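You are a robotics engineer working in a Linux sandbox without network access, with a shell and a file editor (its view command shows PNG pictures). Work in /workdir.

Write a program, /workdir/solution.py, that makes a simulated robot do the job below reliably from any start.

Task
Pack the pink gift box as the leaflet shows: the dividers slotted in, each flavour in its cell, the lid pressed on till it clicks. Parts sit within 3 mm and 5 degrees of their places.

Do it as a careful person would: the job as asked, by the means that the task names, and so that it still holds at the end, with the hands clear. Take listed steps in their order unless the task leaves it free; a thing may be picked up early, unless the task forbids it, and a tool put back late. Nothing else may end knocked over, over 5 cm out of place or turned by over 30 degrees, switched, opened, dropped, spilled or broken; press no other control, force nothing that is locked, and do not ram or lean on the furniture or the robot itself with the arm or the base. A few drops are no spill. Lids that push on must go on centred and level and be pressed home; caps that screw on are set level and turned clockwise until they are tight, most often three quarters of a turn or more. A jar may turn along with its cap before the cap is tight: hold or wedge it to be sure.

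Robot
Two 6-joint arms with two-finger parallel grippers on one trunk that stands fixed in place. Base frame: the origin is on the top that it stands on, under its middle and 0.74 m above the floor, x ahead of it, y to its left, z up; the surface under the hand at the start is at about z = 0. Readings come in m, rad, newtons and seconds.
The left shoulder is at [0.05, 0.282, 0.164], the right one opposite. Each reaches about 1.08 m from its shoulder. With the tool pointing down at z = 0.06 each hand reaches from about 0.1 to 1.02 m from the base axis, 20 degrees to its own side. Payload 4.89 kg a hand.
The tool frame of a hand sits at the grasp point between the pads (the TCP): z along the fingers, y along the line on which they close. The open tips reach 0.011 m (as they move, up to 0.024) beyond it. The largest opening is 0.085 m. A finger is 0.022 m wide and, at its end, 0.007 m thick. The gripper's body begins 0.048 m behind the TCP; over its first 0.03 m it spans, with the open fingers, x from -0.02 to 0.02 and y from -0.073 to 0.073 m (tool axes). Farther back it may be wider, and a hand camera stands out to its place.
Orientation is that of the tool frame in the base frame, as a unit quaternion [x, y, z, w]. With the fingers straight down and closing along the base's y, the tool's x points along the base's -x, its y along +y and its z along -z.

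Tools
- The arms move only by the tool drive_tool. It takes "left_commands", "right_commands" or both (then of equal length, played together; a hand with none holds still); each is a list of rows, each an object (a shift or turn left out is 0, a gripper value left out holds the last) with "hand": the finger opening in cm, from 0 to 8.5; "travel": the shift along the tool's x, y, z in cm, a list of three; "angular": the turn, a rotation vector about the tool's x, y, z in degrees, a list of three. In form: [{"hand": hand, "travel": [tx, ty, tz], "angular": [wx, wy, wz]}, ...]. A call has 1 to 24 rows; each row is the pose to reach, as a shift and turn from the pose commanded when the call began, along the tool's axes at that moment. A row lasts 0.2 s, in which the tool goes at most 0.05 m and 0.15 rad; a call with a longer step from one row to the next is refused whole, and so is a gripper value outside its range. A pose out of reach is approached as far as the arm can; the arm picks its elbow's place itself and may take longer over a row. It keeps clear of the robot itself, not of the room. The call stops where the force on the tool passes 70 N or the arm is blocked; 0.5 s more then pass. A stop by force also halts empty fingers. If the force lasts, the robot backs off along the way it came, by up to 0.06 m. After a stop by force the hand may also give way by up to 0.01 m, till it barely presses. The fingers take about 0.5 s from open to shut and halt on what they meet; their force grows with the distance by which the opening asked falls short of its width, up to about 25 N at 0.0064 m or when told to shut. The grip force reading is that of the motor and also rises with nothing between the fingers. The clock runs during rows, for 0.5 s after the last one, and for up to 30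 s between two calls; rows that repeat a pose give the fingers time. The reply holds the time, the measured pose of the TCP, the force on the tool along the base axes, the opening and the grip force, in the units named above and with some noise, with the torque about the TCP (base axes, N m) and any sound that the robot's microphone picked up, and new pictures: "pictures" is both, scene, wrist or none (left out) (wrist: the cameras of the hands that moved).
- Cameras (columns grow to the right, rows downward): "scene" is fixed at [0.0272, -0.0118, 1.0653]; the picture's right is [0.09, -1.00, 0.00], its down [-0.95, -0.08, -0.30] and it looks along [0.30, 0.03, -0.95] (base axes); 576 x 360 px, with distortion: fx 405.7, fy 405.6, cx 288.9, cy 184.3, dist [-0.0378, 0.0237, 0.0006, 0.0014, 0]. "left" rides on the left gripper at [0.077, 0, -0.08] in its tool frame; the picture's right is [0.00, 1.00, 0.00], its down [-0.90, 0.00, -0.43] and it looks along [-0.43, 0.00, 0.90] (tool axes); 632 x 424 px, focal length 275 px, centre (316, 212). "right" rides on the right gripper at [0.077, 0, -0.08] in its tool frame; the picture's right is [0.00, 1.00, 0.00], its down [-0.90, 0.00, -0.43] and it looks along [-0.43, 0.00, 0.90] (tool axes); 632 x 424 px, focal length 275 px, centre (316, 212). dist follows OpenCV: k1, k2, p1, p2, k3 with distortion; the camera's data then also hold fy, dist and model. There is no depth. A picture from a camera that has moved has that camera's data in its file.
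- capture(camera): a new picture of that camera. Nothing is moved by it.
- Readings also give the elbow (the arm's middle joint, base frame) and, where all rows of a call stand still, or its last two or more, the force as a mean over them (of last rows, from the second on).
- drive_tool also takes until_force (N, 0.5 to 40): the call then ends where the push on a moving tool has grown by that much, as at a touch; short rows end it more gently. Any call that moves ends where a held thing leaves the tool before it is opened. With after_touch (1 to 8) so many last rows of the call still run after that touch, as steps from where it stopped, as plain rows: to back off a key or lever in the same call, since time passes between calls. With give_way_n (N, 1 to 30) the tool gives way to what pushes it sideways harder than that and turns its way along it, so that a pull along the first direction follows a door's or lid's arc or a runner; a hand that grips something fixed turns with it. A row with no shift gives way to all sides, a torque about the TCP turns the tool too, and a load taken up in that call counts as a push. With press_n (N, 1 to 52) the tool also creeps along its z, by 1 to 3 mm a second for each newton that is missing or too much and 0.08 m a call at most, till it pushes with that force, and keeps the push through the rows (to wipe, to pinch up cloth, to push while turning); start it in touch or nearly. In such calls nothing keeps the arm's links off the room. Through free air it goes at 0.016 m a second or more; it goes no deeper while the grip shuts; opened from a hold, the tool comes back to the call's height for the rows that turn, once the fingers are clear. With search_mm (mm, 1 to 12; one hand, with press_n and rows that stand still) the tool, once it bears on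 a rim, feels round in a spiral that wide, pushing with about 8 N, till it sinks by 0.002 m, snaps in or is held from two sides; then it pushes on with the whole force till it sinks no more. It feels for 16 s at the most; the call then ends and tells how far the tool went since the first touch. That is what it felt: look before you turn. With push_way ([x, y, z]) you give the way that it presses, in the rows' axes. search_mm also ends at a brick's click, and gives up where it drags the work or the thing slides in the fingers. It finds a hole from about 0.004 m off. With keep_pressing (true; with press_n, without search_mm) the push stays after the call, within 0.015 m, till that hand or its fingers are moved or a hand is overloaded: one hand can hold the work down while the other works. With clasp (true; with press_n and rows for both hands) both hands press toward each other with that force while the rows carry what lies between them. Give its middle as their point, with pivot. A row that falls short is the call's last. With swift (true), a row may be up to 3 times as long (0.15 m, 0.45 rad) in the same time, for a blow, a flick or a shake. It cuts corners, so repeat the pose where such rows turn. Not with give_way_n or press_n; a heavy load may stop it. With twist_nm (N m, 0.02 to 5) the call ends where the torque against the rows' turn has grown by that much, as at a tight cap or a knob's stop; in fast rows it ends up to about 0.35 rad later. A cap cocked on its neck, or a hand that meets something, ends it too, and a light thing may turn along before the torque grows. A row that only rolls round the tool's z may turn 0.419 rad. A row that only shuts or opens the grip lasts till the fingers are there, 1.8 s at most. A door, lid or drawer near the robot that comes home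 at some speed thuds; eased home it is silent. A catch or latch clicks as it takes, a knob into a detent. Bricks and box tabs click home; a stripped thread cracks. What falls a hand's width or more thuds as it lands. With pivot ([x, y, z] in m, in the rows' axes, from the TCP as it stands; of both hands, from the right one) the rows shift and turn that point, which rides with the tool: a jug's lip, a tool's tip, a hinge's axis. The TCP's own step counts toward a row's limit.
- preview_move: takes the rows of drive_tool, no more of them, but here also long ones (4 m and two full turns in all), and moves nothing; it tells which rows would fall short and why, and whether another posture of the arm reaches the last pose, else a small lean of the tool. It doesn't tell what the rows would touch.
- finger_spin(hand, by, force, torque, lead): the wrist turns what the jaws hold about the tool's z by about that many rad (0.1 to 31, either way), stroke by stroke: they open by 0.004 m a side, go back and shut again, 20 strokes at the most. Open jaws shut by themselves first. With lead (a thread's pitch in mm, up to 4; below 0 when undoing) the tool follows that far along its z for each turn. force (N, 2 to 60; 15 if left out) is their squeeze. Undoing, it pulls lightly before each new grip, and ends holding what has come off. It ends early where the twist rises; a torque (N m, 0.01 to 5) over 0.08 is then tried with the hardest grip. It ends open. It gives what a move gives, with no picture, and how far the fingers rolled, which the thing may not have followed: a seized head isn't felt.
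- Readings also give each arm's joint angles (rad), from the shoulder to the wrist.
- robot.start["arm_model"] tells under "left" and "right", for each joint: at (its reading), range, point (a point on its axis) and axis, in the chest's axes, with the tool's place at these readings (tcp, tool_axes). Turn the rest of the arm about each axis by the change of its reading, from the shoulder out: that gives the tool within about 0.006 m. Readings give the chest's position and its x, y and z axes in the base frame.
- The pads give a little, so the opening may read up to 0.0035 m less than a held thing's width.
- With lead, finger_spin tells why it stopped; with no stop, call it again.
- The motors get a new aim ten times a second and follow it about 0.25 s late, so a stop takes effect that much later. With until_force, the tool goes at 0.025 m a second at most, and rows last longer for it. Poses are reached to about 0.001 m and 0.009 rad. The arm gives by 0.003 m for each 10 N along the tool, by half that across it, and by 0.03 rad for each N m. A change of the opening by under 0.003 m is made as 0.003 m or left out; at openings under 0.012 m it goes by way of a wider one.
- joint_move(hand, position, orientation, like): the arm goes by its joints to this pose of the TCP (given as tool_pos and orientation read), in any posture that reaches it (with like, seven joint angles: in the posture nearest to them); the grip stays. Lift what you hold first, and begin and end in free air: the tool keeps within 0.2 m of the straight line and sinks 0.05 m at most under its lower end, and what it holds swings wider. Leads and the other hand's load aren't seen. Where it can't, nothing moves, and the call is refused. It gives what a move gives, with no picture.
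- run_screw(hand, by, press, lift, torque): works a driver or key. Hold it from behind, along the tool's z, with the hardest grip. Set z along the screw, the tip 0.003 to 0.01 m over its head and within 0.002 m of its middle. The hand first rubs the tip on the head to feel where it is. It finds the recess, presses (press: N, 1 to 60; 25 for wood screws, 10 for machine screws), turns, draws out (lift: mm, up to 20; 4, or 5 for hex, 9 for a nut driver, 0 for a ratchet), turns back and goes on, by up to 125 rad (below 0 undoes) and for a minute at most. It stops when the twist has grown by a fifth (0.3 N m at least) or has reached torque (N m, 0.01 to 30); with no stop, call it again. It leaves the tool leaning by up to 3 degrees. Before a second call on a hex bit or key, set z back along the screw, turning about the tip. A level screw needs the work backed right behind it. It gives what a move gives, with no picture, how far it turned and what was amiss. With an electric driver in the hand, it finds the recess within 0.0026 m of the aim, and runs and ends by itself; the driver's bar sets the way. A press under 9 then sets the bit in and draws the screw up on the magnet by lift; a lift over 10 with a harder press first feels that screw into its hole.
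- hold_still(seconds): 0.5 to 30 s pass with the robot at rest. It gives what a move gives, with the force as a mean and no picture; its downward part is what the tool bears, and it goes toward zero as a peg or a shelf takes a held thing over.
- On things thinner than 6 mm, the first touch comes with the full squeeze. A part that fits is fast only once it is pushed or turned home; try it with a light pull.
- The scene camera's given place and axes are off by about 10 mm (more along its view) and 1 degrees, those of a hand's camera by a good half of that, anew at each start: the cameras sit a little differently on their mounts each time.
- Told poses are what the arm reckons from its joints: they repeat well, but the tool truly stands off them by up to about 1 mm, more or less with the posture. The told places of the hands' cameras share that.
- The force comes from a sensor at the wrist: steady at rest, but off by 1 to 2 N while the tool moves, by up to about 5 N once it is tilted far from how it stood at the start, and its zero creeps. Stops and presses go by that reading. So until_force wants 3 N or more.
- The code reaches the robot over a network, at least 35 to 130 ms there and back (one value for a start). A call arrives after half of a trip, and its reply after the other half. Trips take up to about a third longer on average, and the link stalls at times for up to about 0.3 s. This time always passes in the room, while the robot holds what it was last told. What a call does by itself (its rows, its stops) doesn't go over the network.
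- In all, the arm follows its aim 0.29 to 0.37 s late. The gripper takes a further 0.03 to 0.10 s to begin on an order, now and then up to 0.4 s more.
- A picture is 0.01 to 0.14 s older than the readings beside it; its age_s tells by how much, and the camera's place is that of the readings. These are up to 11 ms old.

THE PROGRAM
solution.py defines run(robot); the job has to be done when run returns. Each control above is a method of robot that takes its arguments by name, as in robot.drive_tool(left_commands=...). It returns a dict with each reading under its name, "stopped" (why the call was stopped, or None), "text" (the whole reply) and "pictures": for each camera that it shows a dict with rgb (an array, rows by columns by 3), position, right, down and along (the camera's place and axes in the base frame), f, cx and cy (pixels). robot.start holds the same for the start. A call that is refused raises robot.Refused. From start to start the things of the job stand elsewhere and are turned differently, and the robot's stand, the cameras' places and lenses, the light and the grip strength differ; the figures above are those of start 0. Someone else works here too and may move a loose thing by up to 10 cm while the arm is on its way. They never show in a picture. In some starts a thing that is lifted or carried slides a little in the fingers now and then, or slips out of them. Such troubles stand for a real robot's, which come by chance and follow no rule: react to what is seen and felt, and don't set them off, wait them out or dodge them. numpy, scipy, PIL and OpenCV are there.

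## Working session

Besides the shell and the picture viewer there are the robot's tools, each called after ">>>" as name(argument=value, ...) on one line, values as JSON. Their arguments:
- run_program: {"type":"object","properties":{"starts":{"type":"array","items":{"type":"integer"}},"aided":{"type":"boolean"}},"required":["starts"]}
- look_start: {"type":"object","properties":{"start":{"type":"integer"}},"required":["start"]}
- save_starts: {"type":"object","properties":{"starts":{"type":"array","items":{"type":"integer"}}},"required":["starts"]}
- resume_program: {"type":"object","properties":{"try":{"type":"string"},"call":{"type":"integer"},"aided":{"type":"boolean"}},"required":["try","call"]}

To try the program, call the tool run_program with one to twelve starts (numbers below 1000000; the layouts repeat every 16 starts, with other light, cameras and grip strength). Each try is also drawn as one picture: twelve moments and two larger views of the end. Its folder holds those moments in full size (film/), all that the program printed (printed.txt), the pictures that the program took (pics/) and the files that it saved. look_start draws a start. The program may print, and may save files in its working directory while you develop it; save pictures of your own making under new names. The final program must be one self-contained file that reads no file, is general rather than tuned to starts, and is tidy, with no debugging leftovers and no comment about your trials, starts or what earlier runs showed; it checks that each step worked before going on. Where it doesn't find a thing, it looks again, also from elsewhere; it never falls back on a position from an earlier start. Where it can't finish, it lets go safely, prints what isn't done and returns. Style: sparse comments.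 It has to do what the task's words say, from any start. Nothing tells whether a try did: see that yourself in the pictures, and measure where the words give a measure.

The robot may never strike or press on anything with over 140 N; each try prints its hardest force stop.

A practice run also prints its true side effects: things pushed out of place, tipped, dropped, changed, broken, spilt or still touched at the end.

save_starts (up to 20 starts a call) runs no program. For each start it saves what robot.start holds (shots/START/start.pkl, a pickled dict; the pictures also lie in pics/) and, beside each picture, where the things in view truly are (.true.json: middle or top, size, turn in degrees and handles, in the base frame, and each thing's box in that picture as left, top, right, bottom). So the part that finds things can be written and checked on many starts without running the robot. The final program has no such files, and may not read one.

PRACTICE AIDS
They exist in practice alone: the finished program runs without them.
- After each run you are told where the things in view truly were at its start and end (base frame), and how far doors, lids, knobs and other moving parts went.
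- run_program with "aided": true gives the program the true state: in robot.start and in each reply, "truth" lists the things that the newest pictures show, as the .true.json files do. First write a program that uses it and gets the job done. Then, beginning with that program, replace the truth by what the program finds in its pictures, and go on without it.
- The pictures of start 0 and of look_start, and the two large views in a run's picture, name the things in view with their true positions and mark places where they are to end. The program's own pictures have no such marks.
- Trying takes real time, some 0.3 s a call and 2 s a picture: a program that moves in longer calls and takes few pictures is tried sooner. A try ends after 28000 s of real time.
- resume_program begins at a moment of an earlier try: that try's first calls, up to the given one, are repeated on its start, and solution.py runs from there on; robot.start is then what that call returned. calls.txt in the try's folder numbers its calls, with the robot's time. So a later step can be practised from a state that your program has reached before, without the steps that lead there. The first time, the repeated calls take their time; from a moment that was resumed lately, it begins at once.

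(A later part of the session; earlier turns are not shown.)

```bash
cd /workdir && cat src/c_find.py src/b_shapes.py
```

```text
# ---------------------------------------------------------------- finding

CELL = 0.002
FACE_GRID = np.mgrid[-1:1:24j, 0:1, -1:1:24j].T[:, 0] * 0.018
LEAFLET_WIDTH, PRINT_WIDTH, PRINT_OFFSET = 0.42, 0.36, 0.014


def plan_view(pictures, evidence, height, middle, radius):
    """The pictures' mean evidence on a level square; rows run along y and columns along x."""
    steps = np.arange(-round(radius / CELL), round(radius / CELL) + 1) * CELL
    points = np.stack(np.broadcast_arrays(middle[0] + steps, middle[1] + steps[:, None], height), -1)
    total, count = np.zeros((2, len(steps), len(steps)), np.float32)
    for picture in pictures:
        pixels = picture.project(points)
        seen = sample(picture.open_view(), pixels) > 0.99
        total += seen * sample(evidence(picture), pixels)
        count += seen
    return np.where(count > 0, total / np.maximum(count, 1), np.nan)


def evidence_for(stuff):
    return Picture.brightness if stuff == "white" else lambda picture: picture.colour(stuff)


def bar_score(view, length, width):
    """How well a solid bar along the columns stands out at each cell; the view holds evidence and where it is known."""
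    third, across = round(length / 3 / CELL), round((width / 2 + 0.005) / CELL)
    core, strip = (cv2.blur(view, (third | 1, rows | 1)) for rows in (round(0.7 * width / CELL), 3))
    known = (core[..., 1] > 0.5) & (strip[..., 1] > 0.5)
    core, strip = (mean[..., 0] / np.maximum(mean[..., 1], 0.01) for mean in (core, strip))
    ridge = known * (core - np.maximum(np.roll(strip, across, 0), np.roll(strip, -across, 0)))
    parts = np.array([np.roll(ridge, third * k, 1) for k in range(-2, 3)])
    return (parts[1:4].min(0) + parts[1:4].mean(0) - np.maximum(parts[::4].max(0), 0)) / 2


def rim_score(view, length, width):
    steps = np.abs(np.arange(-50, 51) * CELL)
    beyond = np.maximum(steps - length / 2, steps[:, None] - width / 2)
    rim, around = np.abs(beyond + 0.007) < 0.004, np.abs(beyond - 0.011) < 0.004
    return cv2.filter2D(view[..., 0], -1, (rim / rim.sum() - around / around.sum()).astype(np.float32))


def bars(plan, middle, length, width, most, scoring=bar_score):
    """The places (x, y, yaw) where the plan view best shows an oblong of this size."""
    view, centre = np.dstack([np.nan_to_num(plan), np.isfinite(plan)]).astype(np.float32), (len(plan) - 1) / 2
    peaks = []
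    for yaw in np.linspace(0, np.pi, 36, endpoint=False):
        warp = cv2.getRotationMatrix2D((centre, centre), np.degrees(yaw), 1)
        score = scoring(cv2.warpAffine(view, warp, plan.shape), length, width)
        for row, column in np.argwhere((score > 0.05) & (score == cv2.dilate(score, np.ones((9, 15))))):
            place = middle[:2] + spin(Z, yaw)[:2, :2] @ [column - centre, row - centre] * CELL
            peaks.append((score[row, column], *place, yaw))
    best = []
    for peak in sorted(peaks, reverse=True):
        if len(best) < most and all(np.hypot(peak[1] - other[1], peak[2] - other[2]) > max(0.025, length / 4) for other in best):
            best.append(peak)
    bars.last = best  #DBG
    return [peak[1:] for peak in best]


def is_lying(frame):
    return bool(abs(frame[2, 1]) > 0.6)


def likeness(shape, frame, pictures, covers=no_covers):
    """How well the colours inside the shape's outline agree with it; a lying cracker hides its filling."""
    shares = {}
    for picture in pictures:
        pixels, stuff = picture.faces(shape, frame, picture.open_view(covers(picture)))
        for name in set(stuff) - set(FLAVOURS if is_lying(frame) else shape.unchecked):
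            shares.setdefault(name, []).extend(sample(picture.colour(name), pixels[stuff == name]).ravel())
    return min((np.mean(values) for values in shares.values()), default=0.0)


def match(shape, frame, pictures, slack, covers=no_covers):
    """How sure it is, from 0 to 1, that the shape is near the frame, and its fitted frame."""
    frame, quality = fit(shape, frame, pictures, slack, covers=covers)
    match.last = quality, likeness(shape, frame, pictures, covers)  #DBG
    return quality * ramp(likeness(shape, frame, pictures, covers), 0.15, 0.6), frame


def best_match(shape, starts, pictures, slack, covers=no_covers):
    """The best match from several starts, with a leaning to the first."""
    found = [match(shape, start, pictures, slack, covers) for start in starts]
    return max(found, key=lambda item: item[0] - np.dot(gap(item[1], starts[0]), (6, 0.1)))


def is_askew(frame):
    return np.abs(frame[2, :3]).max() < 0.997 or frame[2, 3] > 0.014


def match_loose(kind, frame, pictures, along=(0,), askew=False):
    """Matches a part that rests somewhere, from starts shifted along it."""
    shape, slack = SHAPES[kind], (0.01, 0.01, 0.004, 0.01, 0.05, 0.1)
    if askew:
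        slack = 0.01, 0.01, 0.01, 0.15, 0.15, 0.15
    elif kind == "lid":
        slack = 0.01, 0.01, 0, 0, 0, 0.1
    elif is_lying(frame):
        slack = 0.01, 0.002, 0.01, 0.02, 0.1, 0.02
    elif kind in FLAVOURS:
        shape, slack = shape.above(0.02), (0.01, 0.01, 0.003, 0.01, 0.01, 0.1)
    sure, frame = best_match(shape, [frame @ shift(step) for step in along], pictures, slack)
    if kind in FLAVOURS and is_lying(frame):
        sure *= 0.45 + 0.55 * ramp(face_hue(frame, pictures), RACK_HUE + 1, RACK_HUE + 4)
    return sure, resting(shape, frame, 0.0)


def upper_face(frame):
    """Where the middle of a lying cracker's upper face is in its own frame."""
    shape = SHAPES[FLAVOURS[0]]
    return shift(*shape.middle + np.sign(frame[2, 1]) * shape.size[1] / 2 * Y)


def face_hue(frame, pictures):
    """The hue of a lying cracker's upper face; that of a wooden rack is redder."""
    points = apply(frame @ upper_face(frame), FACE_GRID)
    views = [(picture, picture.project(points)) for picture in pictures]
    colours = np.vstack([sample(picture.rgb, pixels)[sample(picture.open_view(), pixels) > 0.99] for picture, pixels in views])
    return np.median(cv2.cvtColor(colours[None], cv2.COLOR_RGB2HSV)[..., 0]) if len(colours) else 0.0


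def resting(shape, frame, ground):
    """The frame, lifted as far as the shape would reach into the ground."""
    return shift(z=max(0, ground - min(frame[2, 3], *apply(frame, shape.corners)[:, 2]))) @ frame


def match_seated(kind, seat, pictures):
    """Matches a part that was set in: down in its seat, or caught on the way there."""
    shape, hidden = SHAPES[kind], 0.047 if kind in FLAVOURS else 0.036
    sure, frame = match(shape.above(hidden), seat, pictures, (0.003, 0.003, 0.0005, 0.01, 0.005, 0.05))
    found, centre = [(sure + 0.06, frame)], shift(*shape.middle)
    for high, pitch in itertools.product((0.004, 0.008, 0.016, 0.028, 0.04), (0, 0.25, -0.25, 0.5, -0.5) if kind in FLAVOURS else (0,)):
        start = seat @ shift(z=high) @ centre @ turn(Y, pitch) @ inverse(centre)
        sure, frame = match(shape.above(hidden - high), start, pictures, (0.003, 0.003, 0.004, 0.02, 0.1, 0.05))
        heights = apply(inverse(seat) @ frame, shape.corners)[:, 2]
        if heights.mean() - shape.middle[2] > 0.0035 and heights.min() > shape.corners[:, 2].min() - 0.002:
            found.append((sure, frame))
    match_seated.last = found  #DBG
    return ranked(found)[0]


def match_face(frame, pictures):
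    """Matches a lying cracker, in the plane where the mottling of its upper face agrees between two pictures."""
    shape, face = Shape([biscuit(np.sign(frame[2, 1]))]), upper_face(frame)
    mottling = [picture.rgb[..., 1] - cv2.GaussianBlur(picture.rgb[..., 1], (0, 0), 6) for picture in pictures]

    def plane(change):
        return frame @ face @ nudge(np.array([0, change[0], 0, change[1], 0, change[2]]))

    def agreement(change):
        first, second = (sample(image, picture.project(apply(plane(change), FACE_GRID))).ravel()
                         for image, picture in zip(mottling, pictures))
        return unit(first - first.mean()) @ unit(second - second.mean())

    best = max(itertools.product(np.linspace(-0.02, 0.02, 17), *[np.linspace(-0.4, 0.4, 5)] * 2), key=agreement)
    for scale in 0.6 ** np.arange(7):
        best = max(best + scale * np.array(list(itertools.product((0, -1, 1), repeat=3))) * (0.0015, 0.12, 0.12), key=agreement)
    match_face.last = agreement(best)  #DBG
    starts = [plane(best) @ shift(x, 0, z) @ inverse(face) for x, z in itertools.product((0, -0.008, 0.008), repeat=2)]
    sure, fitted = best_match(shape, starts, pictures, (0.01, 0, 0.01, 0, 0.1, 0))
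    hue = face_hue(fitted, pictures)
    return min(1, 1.3 * sure) * ramp(agreement(best), 0.4, 0.7) * ramp(hue, RACK_HUE, RACK_HUE + 3), fitted


def sagged(shape, frame, picture):
    """The frame of a held divider, pitched so that the top of its near end lies where the picture shows it."""
    side = np.sign(apply(inverse(frame), picture.camera[:3, 3])[0])
    end = shift(side * shape.size[0] / 2)
    frames = [frame @ end @ turn(Y, -side * pitch) @ inverse(end) for pitch in np.arange(-0.1, 0.18, 0.004)]
    crease = apply(end, np.linspace((0, -0.002, shape.top), (0, 0.002, shape.top), 9))
    shade = np.log(0.02 + sample(picture.rgb[..., 2], picture.project(np.array([apply(each, crease) for each in frames]))).mean(1))
    steps = shade[6:] - shade[:-6]
    best = frames[3 + steps.argmax()]
    sagged.last = steps.max(), -0.1 + 0.004 * (3 + steps.argmax())  #DBG
    return best if steps.max() > 0.04 and gap(frame, best)[1] > 0.026 else frame


def middle_of(kind, frame):
    return apply(frame, SHAPES[kind].middle)


def overlap(kind, a, b):
    """Whether two frames would put parts of this kind into each other."""
    spine = apply(inverse(a) @ b, np.linspace(-0.5, 0.5, 9)[:, None] * X * BULK[kind] + SHAPES[kind].middle)
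    return (np.abs(spine - SHAPES[kind].middle) < np.add(BULK[kind], 0.016) / 2).all(1).any()


def find(kind, pictures, middle, radius, lying=False):
    """The likeliest frames of parts of this kind, as (sureness, frame), the best first."""
    shape = SHAPES[kind]
    length, thick = shape.size[:2]
    if lying:
        stuff, width, height = shape.stuff[0], shape.top, thick
        rests = [turn(Z, flip) @ shift(0, width / 2, thick / 2) @ turn(X, np.pi / 2) for flip in (0, np.pi)]
    else:
        foot = 0.008 if kind in FLAVOURS else 0
        stuff, width, height = shape.stuff[-2], 0.012 if foot else thick, shape.top + foot
        rests = [shift(z=foot)]
    places = bars(plan_view(pictures, evidence_for(stuff), height, middle, radius), middle, length, width, 8)
    found = [match_loose(kind, upright((x, y, 0), yaw) @ rest, pictures) for x, y, yaw in places for rest in rests]
    return distinct(kind, found)


def find_tumbled(kind, pictures, middle, radius):
    """Like find, for a part that may have come to rest aslant or on top of something."""
    shape, found = SHAPES[kind], []
    length, thick, tall = shape.size
    for roll, lift in itertools.product(np.linspace(0, np.pi / 2, 1 if kind == "lid" else 5), (0.004, 0.022, 0.042)):
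        width, height = np.abs(spin(X, roll)[1:, 1:]) @ (thick, tall)
        level = lift + shape.top - tall + height / 2
        if roll:
            evidence, seen_at = Picture.baked if kind in FLAVOURS else evidence_for(kind), level + thick / 2
        else:
            evidence, seen_at, width = evidence_for(shape.stuff[-2]), level + tall / 2, min(thick, 0.012)
        rolls = {roll, -roll} | ({np.pi - roll, roll - np.pi} if roll > 1 and kind not in FLAVOURS else set())
        pitches = (0, 0.03 / length, -0.03 / length) if roll in (0, np.pi / 2) else (0,)
        for x, y, yaw in bars(plan_view(pictures, evidence, seen_at, middle, radius), middle, length, width, 3):
            for pitch, rolled in itertools.product(pitches, rolls):
                start = upright((x, y, level), yaw) @ turn(Y, pitch) @ turn(X, rolled) @ shift(*-shape.middle)
                found.append(match_loose(kind, start, pictures, askew=True))
    found = [match_loose(kind, frame, pictures, askew=True) for _, frame in ranked(found)[:30]]
    return distinct(kind, [(0.92 * sure, frame) for sure, frame in found])


def find_caught(kind, seats, pictures):
    """Like find, for a cracker that fell into one of these cells and may stand there on a corner."""
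    middle = SHAPES[kind].middle
    starts = [seat @ shift(*middle + 0.0185 * np.sin(2 * abs(pitch)) * Z) @ turn(Y, pitch) @ shift(*-middle)
              for seat in seats for pitch in np.arange(-2, 4) * np.pi / 12]
    found = [match_loose(kind, start, pictures, askew=True) for start in starts]
    return [match_loose(kind, frame, pictures, askew=True) for _, frame in distinct(kind, found)]


def ranked(found):
    return sorted(found, key=lambda item: -item[0])


def distinct(kind, found):
    best = []
    for sure, frame in ranked(found):
        if not any(overlap(kind, frame, other) for _, other in best):
            best.append((sure, frame))
    return best


def find_leaflet(pictures):
    """The frame of the leaflet's foot (x along it, z up its face), from its print as one camera sees it twice."""
    finder, marks = cv2.SIFT_create(1200), []
    for picture in pictures:
        grey = np.clip(picture.rgb.mean(2) * 190, 0, 255).astype(np.uint8)
        spots, traits = finder.detectAndCompute(grey, picture.open_view().astype(np.uint8))
        if len(spots) > 1:
            marks.append((picture.arm, picture.camera[:3, 3], unit(picture.rays(np.array([spot.pt for spot in spots]))), traits))
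    points = [np.zeros((0, 3))]
    for (arm_a, eye_a, rays_a, traits_a), (arm_b, eye_b, rays_b, traits_b) in itertools.combinations(marks, 2):
        if arm_a.side != arm_b.side:
            continue
        pairs = np.array([(first.queryIdx, first.trainIdx) for first, second in cv2.BFMatcher().knnMatch(traits_a, traits_b, 2)
                          if first.distance < 0.8 * second.distance], int).reshape(-1, 2)
        a, b = rays_a[pairs[:, 0]], rays_b[pairs[:, 1]]
        across = np.cross(a, b)
        on_a, on_b = (eye + ray * (np.sum(np.cross(eye_b - eye_a, other) * across, 1) / (norm(across) ** 2 + 1e-9))[:, None]
                      for eye, ray, other in ((eye_a, a, b), (eye_b, b, a)))
        points.append(on_a[(norm(on_a - on_b) < 0.003) & (norm(across) > 0.12) & (on_a[:, 2] > 0.02) & (on_a[:, 2] < 0.28)])
    points = np.vstack(points)
    best = np.zeros((0, 3)), None
    for three in points[np.random.default_rng(0).integers(len(points), size=(1500, 3))] if len(points) else ():
        normal = unit(np.cross(three[1] - three[0], three[2] - three[0]))
        on = points[np.abs((points - three[0]) @ normal) < 0.004]
        if 0.2 < abs(normal[2]) < 0.8 and np.sum(on[:, 2] > 0.075) > np.sum(best[0][:, 2] > 0.075):
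            best = on, normal * np.sign(normal[2])
    on, normal = best
    find_leaflet.last = len(on), np.sum(on[:, 2] > 0.075), len(points)  #DBG
    if np.sum(on[:, 2] > 0.075) < 8:
        return None
    along = unit(np.cross(Z, normal))
    up = np.cross(normal, along)
    return pose(on.mean(0) - up * on[:, 2].mean() / up[2], np.c_[along, -normal, up])


def print_ends(foot, pictures):
    """From where to where along the leaflet's face all pictures agree on coloured print."""
    along, up = np.arange(-0.45, 0.45, CELL), np.arange(0.03, 0.2, CELL)
    face = apply(foot, np.stack(np.broadcast_arrays(along, 0.0, up[:, None]), -1))
    seen = np.array([sample(picture.open_view(), picture.project(face)) > 0.99 for picture in pictures])
    paper = np.array([cv2.blur(sample(picture.colour("white"), picture.project(face)), (5, 5)) for picture in pictures])
    printed = ((seen.sum(0) > 1) * (1 - (seen * paper).max(0))).sum(0) * CELL
    middle = along[np.convolve(printed, np.ones(round(PRINT_WIDTH / CELL)), "same").argmax()]
    inked = along[(printed > 0.01) & (np.abs(along - middle) < PRINT_WIDTH / 2)]
    return inked[[0, -1]] if len(inked) else np.zeros(2)


# ---------------------------------------------------------------- the parts

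def corners(low, high):
    return np.array(list(itertools.product(*zip(low, high))))


def slab(length, width, bottom, top, stuff, x=0.0, y=0.0):
    return (x - length / 2, y - width / 2, bottom), (x + length / 2, y + width / 2, top), stuff


class Shape:
    """A part as a union of blocks; x runs along it and z points up from the middle of its foot.

    creased lists the axes whose faces stand out from their neighbours when they are uppermost.
    """

    def __init__(self, blocks, spacing=0.003, creased=()):
        self.creased, self.hidden, self.unchecked = creased, -1.0, ()
        self.low, self.high = (np.array([item[i] for item in blocks]) for i in (0, 1))
        names = [item[2] for item in blocks]
        self.stuff = np.array(names + [""])
        self.rank = np.array([len(names) - names.index(name) for name in names] + [0])
        self.size = self.high.max(0) - self.low.min(0)
        self.top = self.high[:, 2].max()
        self.corners = corners(self.low.min(0), self.high.max(0))
        self.middle = self.corners.mean(0)
        points, tangents = [], []
        for low, high, name in zip(self.low, self.high, names):
            for a, b in itertools.combinations(corners(low, high), 2):
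                along, length = unit(b - a), norm(b - a)
                if np.count_nonzero(along) == 1 and length > 0.004 and name not in FLAVOURS:
                    count, inset = max(6, round(length / spacing)), min(0.003, 0.35 * length) * along
                    points += list(np.linspace(a + inset, b - inset, count))
                    tangents += [along] * count
        self.points, self.tangents = np.array(points), np.array(tangents)

    def above(self, height):
        """The shape without what a rack or the box hides."""
        part, kept = copy.copy(self), self.points[:, 2] > height
        part.points, part.tangents, part.hidden = self.points[kept], self.tangents[kept], height
        return part

    def in_hand(self):
        """The shape from close by, where creases are faint and a filling glares; a biscuit's ends count most."""
        part = copy.copy(self)
        part.creased, part.unchecked = (), FLAVOURS
        if "biscuit" in self.stuff:
            kept = (self.tangents[:, 1] != 0) | (np.arange(len(self.points)) % 4 == 0)
            part.points, part.tangents = self.points[kept], self.tangents[kept]
        return part

    def cast(self, eye, rays):
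        """The first block that each ray meets (-1 for none), the axis of the face it meets, and how far off."""
        rays = np.where(np.abs(rays) < 1e-9, 1e-9, rays)[:, None]
        first, second = (self.low - eye) / rays, (self.high - eye) / rays
        entry = np.minimum(first, second)
        far = np.where((entry.max(2) < np.maximum(first, second).min(2)) & (entry.max(2) > 0), entry.max(2), np.inf)
        hit, rows = far.argmin(1), np.arange(len(far))
        return np.where(np.isfinite(far.min(1)), hit, -1), entry[rows, hit].argmax(1), far.min(1)


def biscuit(side):
    return slab(0.0587, 0.0048, 0.0014, 0.0601, "biscuit", y=side * 0.0079)


def cracker(flavour):
    filling = [slab(0.0566 - 2 * a, 0.011, 0.002 + b, 0.0586 - b, flavour) for a, b in ((0, 0.006), (0.002, 0.002), (0.006, 0))]
    return Shape([biscuit(-1), biscuit(1)] + filling, creased=(0, 2))


def gift_box(stuff):
    return Shape([slab(0.156, 0.1151, 0.042, 0.045, stuff), slab(0.1641, 0.1231, 0.0321, 0.0328, stuff),
                  slab(0.1537, 0.1127, 0, 0.042, stuff)], spacing=0.005)


DIVIDERS, FLAVOURS = ("teal", "white"), ("pandan", "vanilla", "chocolate")
SHAPES = {
    "box": gift_box("pink"),
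    "box under lid": gift_box("pale pink"),
    "teal": Shape([slab(0.1075, 0.0093, 0, 0.0184, "teal"), slab(0.0245, 0.0093, 0.017, 0.0392, "teal")]
                  + [slab(0.029, 0.0093, 0.017, 0.0392, "teal", side * 0.03925) for side in (-1, 1)]),
    "white": Shape([slab(0.1485, 0.0098, 0.02, 0.0392, "white")]
                   + [slab(0.0685, 0.0098, 0, 0.022, "white", side * 0.04) for side in (-1, 1)], creased=(0, 1, 2)),
    "lid": Shape([slab(0.0583, 0.0113, 0.0406, 0.0623, "pink")], spacing=0.002),
    **{flavour: cracker(flavour) for flavour in FLAVOURS}}
BULK = {"box": (0.164, 0.123, 0.046), "teal": (0.108, 0.01, 0.04), "white": (0.149, 0.01, 0.04),
        "lid": (0.163, 0.122, 0.04), **dict.fromkeys(FLAVOURS, (0.061, 0.022, 0.061))}


def symmetries(kind):
    """The turns that leave a part as it is."""
    centre = shift(*SHAPES[kind].middle)
    return [centre @ turn(Y, quarter * np.pi / 2) @ turn(Z, flip) @ inverse(centre)
            for quarter in range(4 if kind in FLAVOURS else 1) for flip in (0, np.pi)]


# The leaflet's steps, each with the part's place in the box's frame.
FLOOR, RIM, LID_SEAT = 0.004, 0.046, 0.034
FROM_ABOVE = (("vanilla", "chocolate"), ("chocolate", "pandan"), ("pandan", "vanilla"))
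STEPS = ([("teal", upright((0, 0, FLOOR), np.pi / 2))]
         + [("white", shift(0, side * 0.0185, FLOOR)) for side in (-1, 1)]
         + [(flavour, shift(0.0765 * (row.index(flavour) - 0.5), 0.037 * (1 - number), FLOOR))
            for flavour in FLAVOURS for number, row in enumerate(FROM_ABOVE) if flavour in row]
         + [("lid", shift(z=LID_SEAT))])
```

```bash
cd /workdir && cat src/c_see.py src/d_arm.py
```

```text
# ---------------------------------------------------------------- seeing

TABLE_TINT = np.array([1.0, 0.96, 0.87], np.float32)
HUES = {"pink": (353, 17, 0.2), "pale pink": (357, 19, 0.06), "teal": (158, 33, 0.11), "pandan": (95, 27, 0.22),
        "vanilla": (56, 11, 0.3), "biscuit": (35, 9, 0.38), "chocolate": (12, 16, 0.14)}
RACK_HUE = 34
EDGE_TINTS = {"pink": (1, -1.04, 0), "pale pink": (2.5, -2.6, 0), "teal": (-1.4, 1, 0.5)}


def told_camera(shot):
    return pose(shot["position"], Rotation.from_matrix(np.c_[shot["right"], shot["down"], shot["along"]]).as_matrix())


def ramp(value, low, high):
    return np.clip((value - low) / (high - low), 0, 1)


def sample(image, pixels):
    pixels = np.asarray(pixels, np.float32)
    grid = pixels.reshape(len(pixels), -1, 2)
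    values = cv2.remap(image, grid, None, cv2.INTER_LINEAR, borderMode=cv2.BORDER_CONSTANT)
    return values.reshape(pixels.shape[:-1] + image.shape[2:])


def gripper_corners(opening):
    half, reach = opening / 2, finger_reach(opening)
    solids = [corners((-0.038, -0.04, -0.1), (0.038, 0.04, -0.066))]
    for side in ([1, 1, 1], [1, -1, 1]):
        pad = corners((-0.011, half, reach - 0.04), (0.011, half + 0.011, reach - 0.001))
        link = corners((-0.014, half - 0.001, reach - 0.06), (0.014, half + 0.023, reach - 0.034))
        root = corners((-0.02, 0.008, -0.09), (0.02, 0.045 + 0.35 * half, -0.07))
        solids += [np.vstack([pad, link]) * side, np.vstack([link, root]) * side]
    return solids


class Picture:
    """One picture of a hand camera, with its colours taken relative to the table's."""

    def __init__(self, arm, shot, opening):
        self.arm, self.told, self.opening = arm, told_camera(shot), opening
        self.focal, self.middle = shot["f"], np.array([shot["cx"], shot["cy"]]) - 0.5
        rgb = cv2.GaussianBlur(shot["rgb"].astype(np.float32), (0, 0), 0.7)
        few = rgb[::4, ::4].reshape(-1, 3)
        pale = few[(few.min(1) > 0.62 * few.max(1)) & (few.max(1) > 0.5 * np.percentile(few.max(1), 90))]
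        self.rgb = rgb / np.median(pale if len(pale) > 200 else few, 0) * TABLE_TINT
        self.maps, self.unblocked = {}, np.ones(rgb.shape[:2], np.uint8)

    @property
    def camera(self):
        return self.told @ self.arm.lens

    @property
    def tool(self):
        return self.told @ inverse(self.arm.mount)

    def project(self, points, camera=None):
        local = apply(inverse(self.camera if camera is None else camera), points)
        return self.middle + self.focal * local[..., :2] / np.maximum(local[..., 2:], 1e-3)

    def rays(self, pixels):
        flat = (pixels - self.middle) / self.focal
        return np.concatenate([flat, np.ones_like(flat[..., :1])], -1) @ self.camera[:3, :3].T

    def colour(self, name):
        """How much each pixel looks like the named stuff, from 0 to 1."""
        if name not in self.maps:
            hue, strength, light = cv2.split(cv2.cvtColor(self.rgb, cv2.COLOR_RGB2HSV))
            if name == "white":
                likeness = ramp(strength, 0.3, 0.2) * ramp(light, 0.3, 0.45)
            else:
                middle, spread, least = HUES[name]
                off = np.abs((hue - middle + 180) % 360 - 180)
                likeness = ramp(off, spread + 3, spread - 3) * ramp(strength, least - 0.06, least + 0.06) * ramp(light, 0.08, 0.14)
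                if name == "chocolate":
                    likeness *= ramp(light, 0.9, 0.7) * ramp(strength, 0.8, 0.66)
            self.maps[name] = likeness.astype(np.float32)
        return self.maps[name]

    def brightness(self):
        """High where a pixel is lighter and less yellow than the table."""
        return 3 * np.clip(self.rgb[..., 2], 0.75, 1.15) + 3 * np.clip(self.rgb[..., 2] - self.rgb[..., 0], -0.15, 0)

    def baked(self):
        """High on biscuit, which is lighter than the wooden racks."""
        return self.colour("biscuit") * ramp(self.rgb[..., 0], 0.4, 1.0)

    def blot(self, mask, points):
        cv2.fillConvexPoly(mask, cv2.convexHull(np.clip(self.project(points), -5000, 5000).round().astype(np.int32)), 0)

    def block_out(self, links):
        """Leaves out what these links of an arm, each (end, end, radius), hide."""
        ball = unit(np.random.default_rng(0).normal(size=(80, 3)))
        for a, b, radius in links:
            for middle in np.linspace(a, b, 9):
                if apply(inverse(self.camera), middle)[2] > radius + 0.02:
                    self.blot(self.unblocked, middle + radius * ball)

    def open_view(self, covers=()):
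        """1 where neither the robot nor one of the covers (corner points) is in the way."""
        mask = self.unblocked.copy()
        for points in [apply(self.tool, solid) for solid in gripper_corners(self.opening)] + list(covers):
            self.blot(mask, points)
        margin = 5 if self.arm.calibrated else 41
        return cv2.erode(mask, np.ones((margin, margin), np.uint8)).astype(np.float32)

    def shows(self, point):
        return sample(self.open_view(), self.project(point[None]))[0] > 0.99

    def edges(self, shape, frame, mask):
        """Points on the shape's visible edges, their outward normals in the picture, and what lies inside."""
        points = apply(frame, shape.points)
        pixels = self.project(points)
        along = self.project(points + 0.001 * shape.tangents @ frame[:3, :3].T) - pixels
        normals = unit(along) @ [[0, 1], [-1, 0]]
        eye = apply(inverse(frame), self.camera[:3, 3])
        (a, a_face, a_far), (b, b_face, b_far) = (
            shape.cast(eye, self.rays(pixels + side * normals) @ frame[:3, :3]) for side in (-0.6, 0.6))
        depth = apply(inverse(self.camera), points)[:, 2]
        uppermost = np.abs(frame[2, :3]).argmax()
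        a_top, b_top = a_face == uppermost, b_face == uppermost
        swap = (shape.rank[b] > shape.rank[a]) | ((shape.rank[b] == shape.rank[a]) & b_top & ~a_top)
        normals[swap] *= -1
        inner, on_top = np.where(swap, b, a), np.where(swap, b_top, a_top)
        differ = (shape.stuff[a] != shape.stuff[b]) | ((uppermost in shape.creased) & (a_top != b_top))
        seen = np.maximum(a_far, b_far) > depth - 0.002
        keep = differ & seen & (inner >= 0) & (sample(mask, pixels) > 0.99)
        keep &= norm(along) > 0.25 * self.focal * 0.001 / np.abs(depth)
        return shape.points[keep], pixels[keep], normals[keep], shape.stuff[inner[keep]], on_top[keep]

    def faces(self, shape, frame, mask):
        """Pixels that the shape should fill, with the stuff at each."""
        outline = self.project(apply(frame, shape.corners))
        low, high = np.maximum(outline.min(0), 0), np.minimum(outline.max(0), mask.shape[::-1])
        pixels = low + np.random.default_rng(0).random((700, 2)) * np.maximum(high - low, 0)
        eye, rays = apply(inverse(frame), self.camera[:3, 3]), self.rays(pixels) @ frame[:3, :3]
        hit, _, far = shape.cast(eye, rays)
        keep = (hit >= 0) & (eye[2] + np.minimum(far, 9) * rays[:, 2] > shape.hidden) & (sample(mask, pixels) > 0.99)
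        return pixels[keep], shape.stuff[hit[keep]]

    def snap_to_edges(self, shape, frame, mask, reach):
        """For each visible edge point: where the picture shows it along its normal, and how clearly."""
        points, pixels, normals, stuff, on_top = self.edges(shape, frame, mask)
        if not len(points):
            return points, pixels, normals, np.zeros(0)
        offsets = np.arange(-reach - 2.5, reach + 2.6, 0.5)
        lines = pixels[:, None] + offsets[:, None] * normals[:, None]
        sideways = (normals @ [[0, 1], [-1, 0]])[:, None]
        profile = np.mean([sample(self.rgb, lines + step * sideways) for step in (-2, -1, 0, 1, 2)], 0)
        change = profile[:, 6:-4] - profile[:, 4:-6]
        slope = norm(change)
        fits = sample(mask, lines)[:, 10:] * sample(mask, lines)[:, :-10]
        for name in set(stuff):
            mine = stuff == name
            if name in EDGE_TINTS:
                slope[mine] = np.maximum(-change[mine] @ EDGE_TINTS[name], 0)
            like = sample(self.colour(name), lines[mine])
            inside, outside = np.maximum(like[:, :-10], like[:, 2:-8]), np.minimum(like[:, 10:], like[:, 8:-2])
            top, darker = on_top[mine, None], change[mine][..., 2 if name == "white" else 0] < 0
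            by_colour = ramp(inside - outside, 0, 0.6)
            if name == "white":
                fits[mine] *= inside * np.where(top & ~darker, 0.25, 1)
            elif name == "biscuit":
                fits[mine] *= np.maximum(by_colour, 0.8 * inside * (top & darker))
            else:
                fits[mine] *= by_colour
        merit = fits * slope / (slope + np.where(stuff == "white", 0.02, 0.06)[:, None])
        at = np.argmax(merit * (1 - 0.3 * (offsets[5:-5] / reach) ** 2), 1)
        rows = np.arange(len(at))
        clear = merit[rows, at]
        for _ in range(3):
            at = np.clip(at, 1, slope.shape[1] - 2)
            at = at - 1 + np.argmax([slope[rows, at - 1], slope[rows, at], slope[rows, at + 1]], 0)
        clear *= (at > 0) & (at < slope.shape[1] - 1)
        at = np.clip(at, 1, slope.shape[1] - 2)
        before, peak, after = (slope[rows, at + step] for step in (-1, 0, 1))
        fine = np.clip(0.5 * (after - before) / np.maximum(2 * peak - before - after, 1e-6), -1, 1)
        return points, pixels + (offsets[5:-5][at] + 0.5 * fine)[:, None] * normals, normals, clear


def nudge(change):
    return pose(change[:3], Rotation.from_rotvec(change[3:6]).as_matrix())


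def no_covers(picture):
    return ()


def fit(shape, frame, pictures, slack, reaches=(8, 5, 3, 2), covers=no_covers, calibrate=False):
    """Moves the frame till the shape's edges lie on those in the pictures.

    slack holds the expected error along and about the frame's axes; covers gives what hides the shape in a
    picture. With calibrate the camera's mount is solved too. Returns the frame and the share of visible edge
    points that were found where they belong.
    """
    spread = np.r_[slack, np.array([0.006, 0.006, 0.012, 0.01, 0.01, 0.01]) * calibrate]
    free = np.flatnonzero(spread)
    change, start, arm = np.zeros(12), frame, pictures[0].arm
    lens = arm.lens
    masks = [picture.open_view(covers(picture)) for picture in pictures]
    for reach in reaches:
        found = [picture.snap_to_edges(shape, frame, mask, reach) for picture, mask in zip(pictures, masks)]
        clear = np.concatenate([edge[3] for edge in found])
        if len(clear) < min(12, len(free)):
            return start, 0.0

        def misses(trial):
            moved, bent = start @ nudge(trial), lens @ nudge(trial[6:])
            return np.concatenate([
                np.sum((picture.project(apply(moved, points), picture.told @ bent if calibrate else None)
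                        - pixels) * normals, 1) for picture, (points, pixels, normals, _) in zip(pictures, found)])

        miss = misses(change)
        slopes = np.stack([(misses(change + 1e-5 * np.eye(12)[i]) - miss) / 1e-5 for i in free], 1)
        step = np.zeros(len(free))
        for scale in (reach, reach / 2, reach / 3, reach / 4, reach / 4):
            weights = clear ** 2 / (1 + ((miss + slopes @ step) / scale) ** 2) ** 2
            step = -np.linalg.solve(slopes.T * weights @ slopes + np.diag(spread[free] ** -2.0),
                                    slopes.T @ (weights * miss) + change[free] / spread[free] ** 2)
        change[free] += step
        frame = start @ nudge(change)
        if calibrate:
            arm.lens = lens @ nudge(change[6:])
    fit.last = (found, miss + slopes @ step, clear, slopes, weights)  #DBG
    return frame, float(np.mean(ramp(clear, 0.15, 0.45) * ramp(np.abs(miss + slopes @ step), 1.6, 0.8)))


# ---------------------------------------------------------------- arms

UPPER_ARM, FOREARM, WRIST, HAND = 0.425, 0.392, 0.1, 0.242
SHOULDER_OFFSET, WRIST_OFFSET = 0.138, 0.134
TUCKED = 0.45
NO_LOAD = np.zeros((0, 4))


def block(frame, half, radius=0.0):
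    return inverse(frame), np.asarray(half, float), radius


def capsule(a, b, radius):
    a, b = np.asarray(a, float), np.asarray(b, float)
    along = unit(b - a)
    across = unit(np.cross(along, [0.3, 0.5, 0.8]))
    return block(pose((a + b) / 2, np.c_[along, across, np.cross(along, across)]), (norm(b - a) / 2, 0, 0), radius)


def distance(points, obstacle):
    into, half, radius = obstacle
    over = np.abs(apply(into, points)) - half
    return norm(np.maximum(over, 0)) + np.minimum(over.max(-1), 0) - radius


MAST = [capsule((0, 0, -0.02), (0, 0, 0.03), 0.046),
        block(shift(-0.02, 0, 0.1), (0.075, 0.022, 0.012), 0.004),
        capsule((0, 0, 0.08), (-0.25, 0, 0.8), 0.022)]


def hand_spheres(opening):
    """Fingers, linkage, palm and camera as spheres (x, y, z, radius) in the tool frame."""
    half, reach = opening / 2, finger_reach(opening)
    balls = [(0, 0, -0.085, 0.04), (0, 0, -0.13, 0.043), (0, 0, -0.17, 0.043),
             (0.055, 0, -0.105, 0.018), (0.082, 0.008, -0.09, 0.02), (0.082, -0.008, -0.09, 0.02)]
    for side in (-1, 1):
        balls += [(x, side * (half + 0.0038), reach - z, 0.004) for x in (-0.0075, 0, 0.0075) for z in (0.004, 0.012)]
        balls += [(x, side * (half + 0.007), reach - 0.028, 0.008) for x in (-0.005, 0.005)]
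        balls += [(0, side * (half + 0.012), reach - 0.052, 0.016), (0, side * (0.042 + 0.3 * half), -0.075, 0.02)]
    return np.array(balls)


def finger_reach(opening):
    """How far the finger tips stand out beyond the grasp point."""
    return 0.0243 - 0.0133 * (max(opening - 0.01, 0) / 0.075) ** 2.2


class Arm:
    def __init__(self, robot, side):
        self.robot, self.side = robot, side
        self.sign = 1 if side == "left" else -1
        model = robot.start["arm_model"][side]
        self.base = np.array(model["point"][0]) + robot.start["chest position"]
        self.limits = np.abs(np.array(model["range"])[[0, 3, 6], 1]) - 0.05
        self.lens, self.calibrated = np.eye(4), False
        self.load, self.heard = NO_LOAD, ""
        self.bias = np.zeros(3), np.eye(3)
        self.read(robot.start)
        self.mount = inverse(self.tool) @ told_camera(robot.start["pictures"][side])
        self.aim, self.grip = self.tool.copy(), min(self.opening, 0.085)

    def read(self, reply):
        self.reply = reply
        self.told = pose(reply[self.side + "_tool_pos"], Rotation.from_quat(reply[self.side + "_orientation"]).as_matrix())
        self.tool = pose(self.told[:3, 3] + self.bias[0], self.bias[1] @ self.told[:3, :3])
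        self.opening = reply[self.side + "_opening"]
        self.force = np.array(reply.get(self.side + "_mean force", reply[self.side + "_force"]))

    def call(self, control, path, **options):
        try:
            return control(**{self.side + "_commands": self.rows(path)}, **options)
        except self.robot.Refused as refusal:
            raise Trouble(f"the robot refused a move: {refusal}") from None

    def look(self):
        """Takes a picture and ties the pose readings to the camera's."""
        picture = Picture(self, self.robot.capture(camera=self.side)["pictures"][self.side], self.opening)
        self.tool, self.aim = picture.tool, picture.tool
        self.bias = self.tool[:3, 3] - self.told[:3, 3], self.tool[:3, :3] @ self.told[:3, :3].T
        return picture

    def wrist_axes(self, position, along):
        offset = position - HAND * along - self.base
        radius = np.maximum(np.hypot(offset[:, 0], offset[:, 1]), WRIST_OFFSET)
        heading = np.arctan2(offset[:, 1], offset[:, 0]) + self.sign * np.arcsin(WRIST_OFFSET / radius)
        ahead = np.stack([np.cos(heading), np.sin(heading), 0 * heading], 1)
        inward = self.sign * np.cross(ahead, Z)
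        return heading, ahead, inward, self.sign * unit(np.cross(inward, along))

    def posture(self, tools):
        """Links as (end, end, radius), the last joint's angle, and whether the joints allow each pose."""
        position, along = tools[:, :3, 3], tools[:, :3, 2]
        heading, ahead, inward, knuckle = self.wrist_axes(position, along)
        hub = position - HAND * along
        wrist = hub - WRIST * knuckle
        forward, rise = np.sum((wrist - self.base) * ahead, 1), wrist[:, 2] - self.base[2]
        cosine = (forward ** 2 + rise ** 2 - UPPER_ARM ** 2 - FOREARM ** 2) / (2 * UPPER_ARM * FOREARM)
        bend = np.arccos(np.clip(cosine, -1, 1))
        lean = np.arctan2(forward, rise) - np.arctan2(FOREARM * np.sin(bend), UPPER_ARM + FOREARM * np.cos(bend))
        elbow = self.base + UPPER_ARM * (np.sin(lean)[:, None] * ahead + np.cos(lean)[:, None] * Z)
        roll = np.arctan2(np.sum(tools[:, :3, 1] * knuckle, 1), -np.sum(tools[:, :3, 0] * knuckle, 1))
        allowed = ((np.abs(np.stack([heading, bend, roll], 1)) < self.limits).all(1) & (bend > 0.2)
                   & (np.abs(np.sum(along * inward, 1)) < 0.93) & (norm((hub - self.base)[:, :2]) > WRIST_OFFSET + 0.02))
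        base = self.base + 0 * hub
        links = [(base - 0.16 * Z, base + 0.02 * Z, 0.064),
                 (base + 0.04 * inward, base + 0.15 * inward, 0.08),
                 (base + SHOULDER_OFFSET * inward, elbow + SHOULDER_OFFSET * inward, 0.052),
                 (elbow + 0.02 * inward, elbow + 0.15 * inward, 0.057),
                 (elbow, wrist - WRIST_OFFSET * inward, 0.04),
                 (wrist - 0.145 * inward, wrist, 0.042),
                 (wrist - 0.01 * knuckle, hub + 0.01 * knuckle, 0.042),
                 (hub - 0.02 * along, hub + 0.09 * along, 0.042)]
        return links, roll, allowed

    def rolled(self, position, along, roll):
        """Tool poses with a given angle of the last joint."""
        knuckle = self.wrist_axes(position, along)[3]
        across = -knuckle * np.cos(roll)[:, None] - np.cross(along, knuckle) * np.sin(roll)[:, None]
        tools = np.tile(np.eye(4), (len(position), 1, 1))
        tools[:, :3] = np.stack([across, np.cross(along, across), along, position], 2)
        return tools

    def upper_links(self):
        """The shoulder, upper arm and elbow, without the margin that is kept in moving."""
        return [(a[0], b[0], 0.85 * radius) for a, b, radius in self.posture(self.aim[None])[0][1:4]]

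    def as_obstacles(self, tool=None):
        tool = self.aim if tool is None else tool
        links = [capsule(a[0], b[0], radius) for a, b, radius in self.posture(tool[None])[0]]
        return links + [block(tool @ shift(*ball[:3]), (0, 0, 0), ball[3]) for ball in hand_spheres(self.grip)]

    def clearance(self, tools, obstacles, opening=None, load=None):
        """Least distance to the obstacles and to the arm's own links for each pose; -1 where it is out of reach."""
        tools = np.asarray(tools)
        links, _, allowed = self.posture(tools)
        balls = np.vstack([hand_spheres(self.grip if opening is None else opening), self.load if load is None else load])
        hand = np.einsum("nij,kj->nki", tools[:, :3, :3], balls[:, :3]) + tools[:, None, :3, 3]
        shares = np.linspace(0, 1, 8)[None, :, None]
        chain = [a[:, None] + shares * (b - a)[:, None] for a, b, _ in links[2:]]
        points = np.concatenate(chain + [hand], 1)
        radii = np.r_[np.repeat([link[2] for link in links[2:]], 8), balls[:, 3]]
        least = np.where(allowed, 1.0, -1.0)
        for obstacle in obstacles:
            least = np.minimum(least, (distance(points, obstacle) - radii).min(1))
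        for (a, b, radius), first in zip(links[:3] + links[4:5], (32, 32, 32, 48)):
            along, offset = (b - a)[:, None], points[:, first:] - a[:, None]
            share = np.clip(np.sum(offset * along, 2) / np.sum(along * along, 2), 0, 1)
            least = np.minimum(least, (norm(offset - share[..., None] * along) - radius - radii[first:]).min(1))
        return least

    def sweep(self, a, b):
        """Poses from a to b, along a line or an arc about the arm's base, that keep the last joint in range."""
        ends = np.array([a, b])
        rolls = self.posture(ends)[1]
        share = np.linspace(0, 1, 3 + int(max(gap(a, b)[0] / 0.02, abs(rolls[1] - rolls[0]) / 0.1, gap(a, b)[1] / 0.1)))
        mix = np.c_[1 - share, share]
        position = mix @ ends[:, :3, 3]
        offset = ends[:, :3, 3] - self.base
        bearing = np.arctan2(offset[:, 1], offset[:, 0])
        if abs(bearing[1] - bearing[0]) > 1.0:
            around = np.c_[np.cos(mix @ bearing), np.sin(mix @ bearing)]
            position[:, :2] = self.base[:2] + (mix @ norm(offset[:, :2]))[:, None] * around
        return self.rolled(position, unit(mix @ ends[:, :3, 2]), mix @ rolls)

    def routes(self, goal, obstacles):
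        """Clear paths to the goal, the plainest first."""
        start = self.aim
        ends = np.array([start, goal])
        start_room, goal_room = self.clearance(ends, obstacles)
        if goal_room < 0:
            return
        rolls = self.posture(ends)[1]

        def stop(position, share):
            along = unit((1 - share) * start[:3, 2] + share * goal[:3, 2])
            return self.rolled(np.array([position]), along[None], np.array([rolls @ [1 - share, share]]))[0]

        def raised(tool, height):
            return shift(z=max(0, height - tool[2, 3])) @ tool

        def drawn_in(tool, share):
            offset = (tool[:3, 3] - self.base) * (1, 1, 0)
            return stop(tool[:3, 3] - offset * max(0, 1 - TUCKED / norm(offset)), share)

        def options():
            yield []
            top = max(start[2, 3], goal[2, 3])
            for height in (top, top + 0.04, top + 0.1, top + 0.18):
                up, over = raised(start, height), raised(goal, height)
                yield [up, over]
                yield [up, drawn_in(up, 0), drawn_in(over, 1), over]
                yield [up, stop([0.3, (start[1, 3] + goal[1, 3]) / 2, height], 0.5), over]
                yield [up, stop([0.3, start[1, 3], height], 0), stop([0.3, goal[1, 3], height], 1), over]
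            chance = np.random.default_rng(0)
            for _ in range(150):
                yield [stop(end[:3, 3] + chance.uniform([-0.15, -0.15, 0], [0.2, 0.15, 0.2]), share)
                       for end, share in ((start, chance.uniform(0, 0.4)), (goal, chance.uniform(0.6, 1)))]

        for stops in options():
            stops = [start, *stops, goal]
            path = np.concatenate([self.sweep(a, b) for a, b in zip(stops, stops[1:])])
            wanted = np.minimum(0.018, np.minimum(start_room + 0.2 * norm(path[:, :3, 3] - start[:3, 3]),
                                                  goal_room + 0.2 * norm(path[:, :3, 3] - goal[:3, 3]))) - 0.002
            if (self.clearance(path, obstacles) > wanted).all():
                yield path

    def rows(self, path):
        rows, last = [], np.zeros(3)
        for step in inverse(self.aim) @ np.asarray(path):
            short = rotvec(step)
            last = min(short, short - 2 * np.pi * unit(short), key=lambda vector: norm(vector - last))
            rows.append({"hand": 100 * self.grip, "travel": (100 * step[:3, 3]).tolist(), "angular": np.degrees(last).tolist()})
        return rows

    def reaches(self, path):
        """Asks the robot whether it would follow these poses."""
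        reply = self.call(self.robot.preview_move, path)
        if any("fall short" in key for key in reply): print("PREVIEW", reply["text"][:220])  #DBG
        return not any("fall short" in key for key in reply)

    def follow(self, path, pace=1.0, rest=0, **options):
        """Drives through the poses; returns False if the arm stopped or fell short."""
        path = [self.aim, *path]
        costs = [max(far / 0.045, angle / 0.135) / pace for far, angle in map(gap, path, path[1:])]
        marks = np.r_[0, np.cumsum(costs) + 1e-9 * np.arange(1, len(path))]
        places = np.interp(np.linspace(0, marks[-1], 1 + max(1, int(np.ceil(marks[-1]))))[1:], marks, np.arange(len(path)))
        steps = [blend(path[int(at)], path[min(int(at) + 1, len(path) - 1)], at % 1) for at in places]
        steps += steps[-1:] * rest
        while steps:
            now, steps = steps[:21], steps[21:]
            self.read(self.call(self.robot.drive_tool, now, **options))
            self.heard += str(self.reply.get("heard", ""))
            short = self.reply["stopped"] or any("out of reach" in key for key in self.reply)
            self.aim = self.tool.copy() if short else now[-1]
            if short and "as much as was asked" not in str(short): print("STOP", self.reply["stopped"], [v for k, v in self.reply.items() if "out of reach" in k])  #DBG
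            if len(self.load) and ("left the tool" in str(short) or self.opening < self.grip + 0.0015):
                self.load = NO_LOAD
                raise Trouble("it slipped out of the fingers")
            if short:
                return False
        return True

    def move(self, path, pace=1.0, rest=0):
        if not self.follow(path, pace, rest):
            raise Trouble("the hand was stopped on its way")

        if opening != self.grip:
            self.grip = opening
            self.follow([self.aim], rest=1)

    def parked(self, heading):
        """A pose up and out of the other arm's way."""
        bearing = self.sign * (heading - 0.3)
        position = self.base + [TUCKED * np.cos(bearing), TUCKED * np.sin(bearing), 0.26]
        return self.rolled(position[None], -Z[None], np.zeros(1))[0]

    def is_parked(self, heading):
        return bool(gap(self.aim, self.parked(heading))[0] < 0.02)
```

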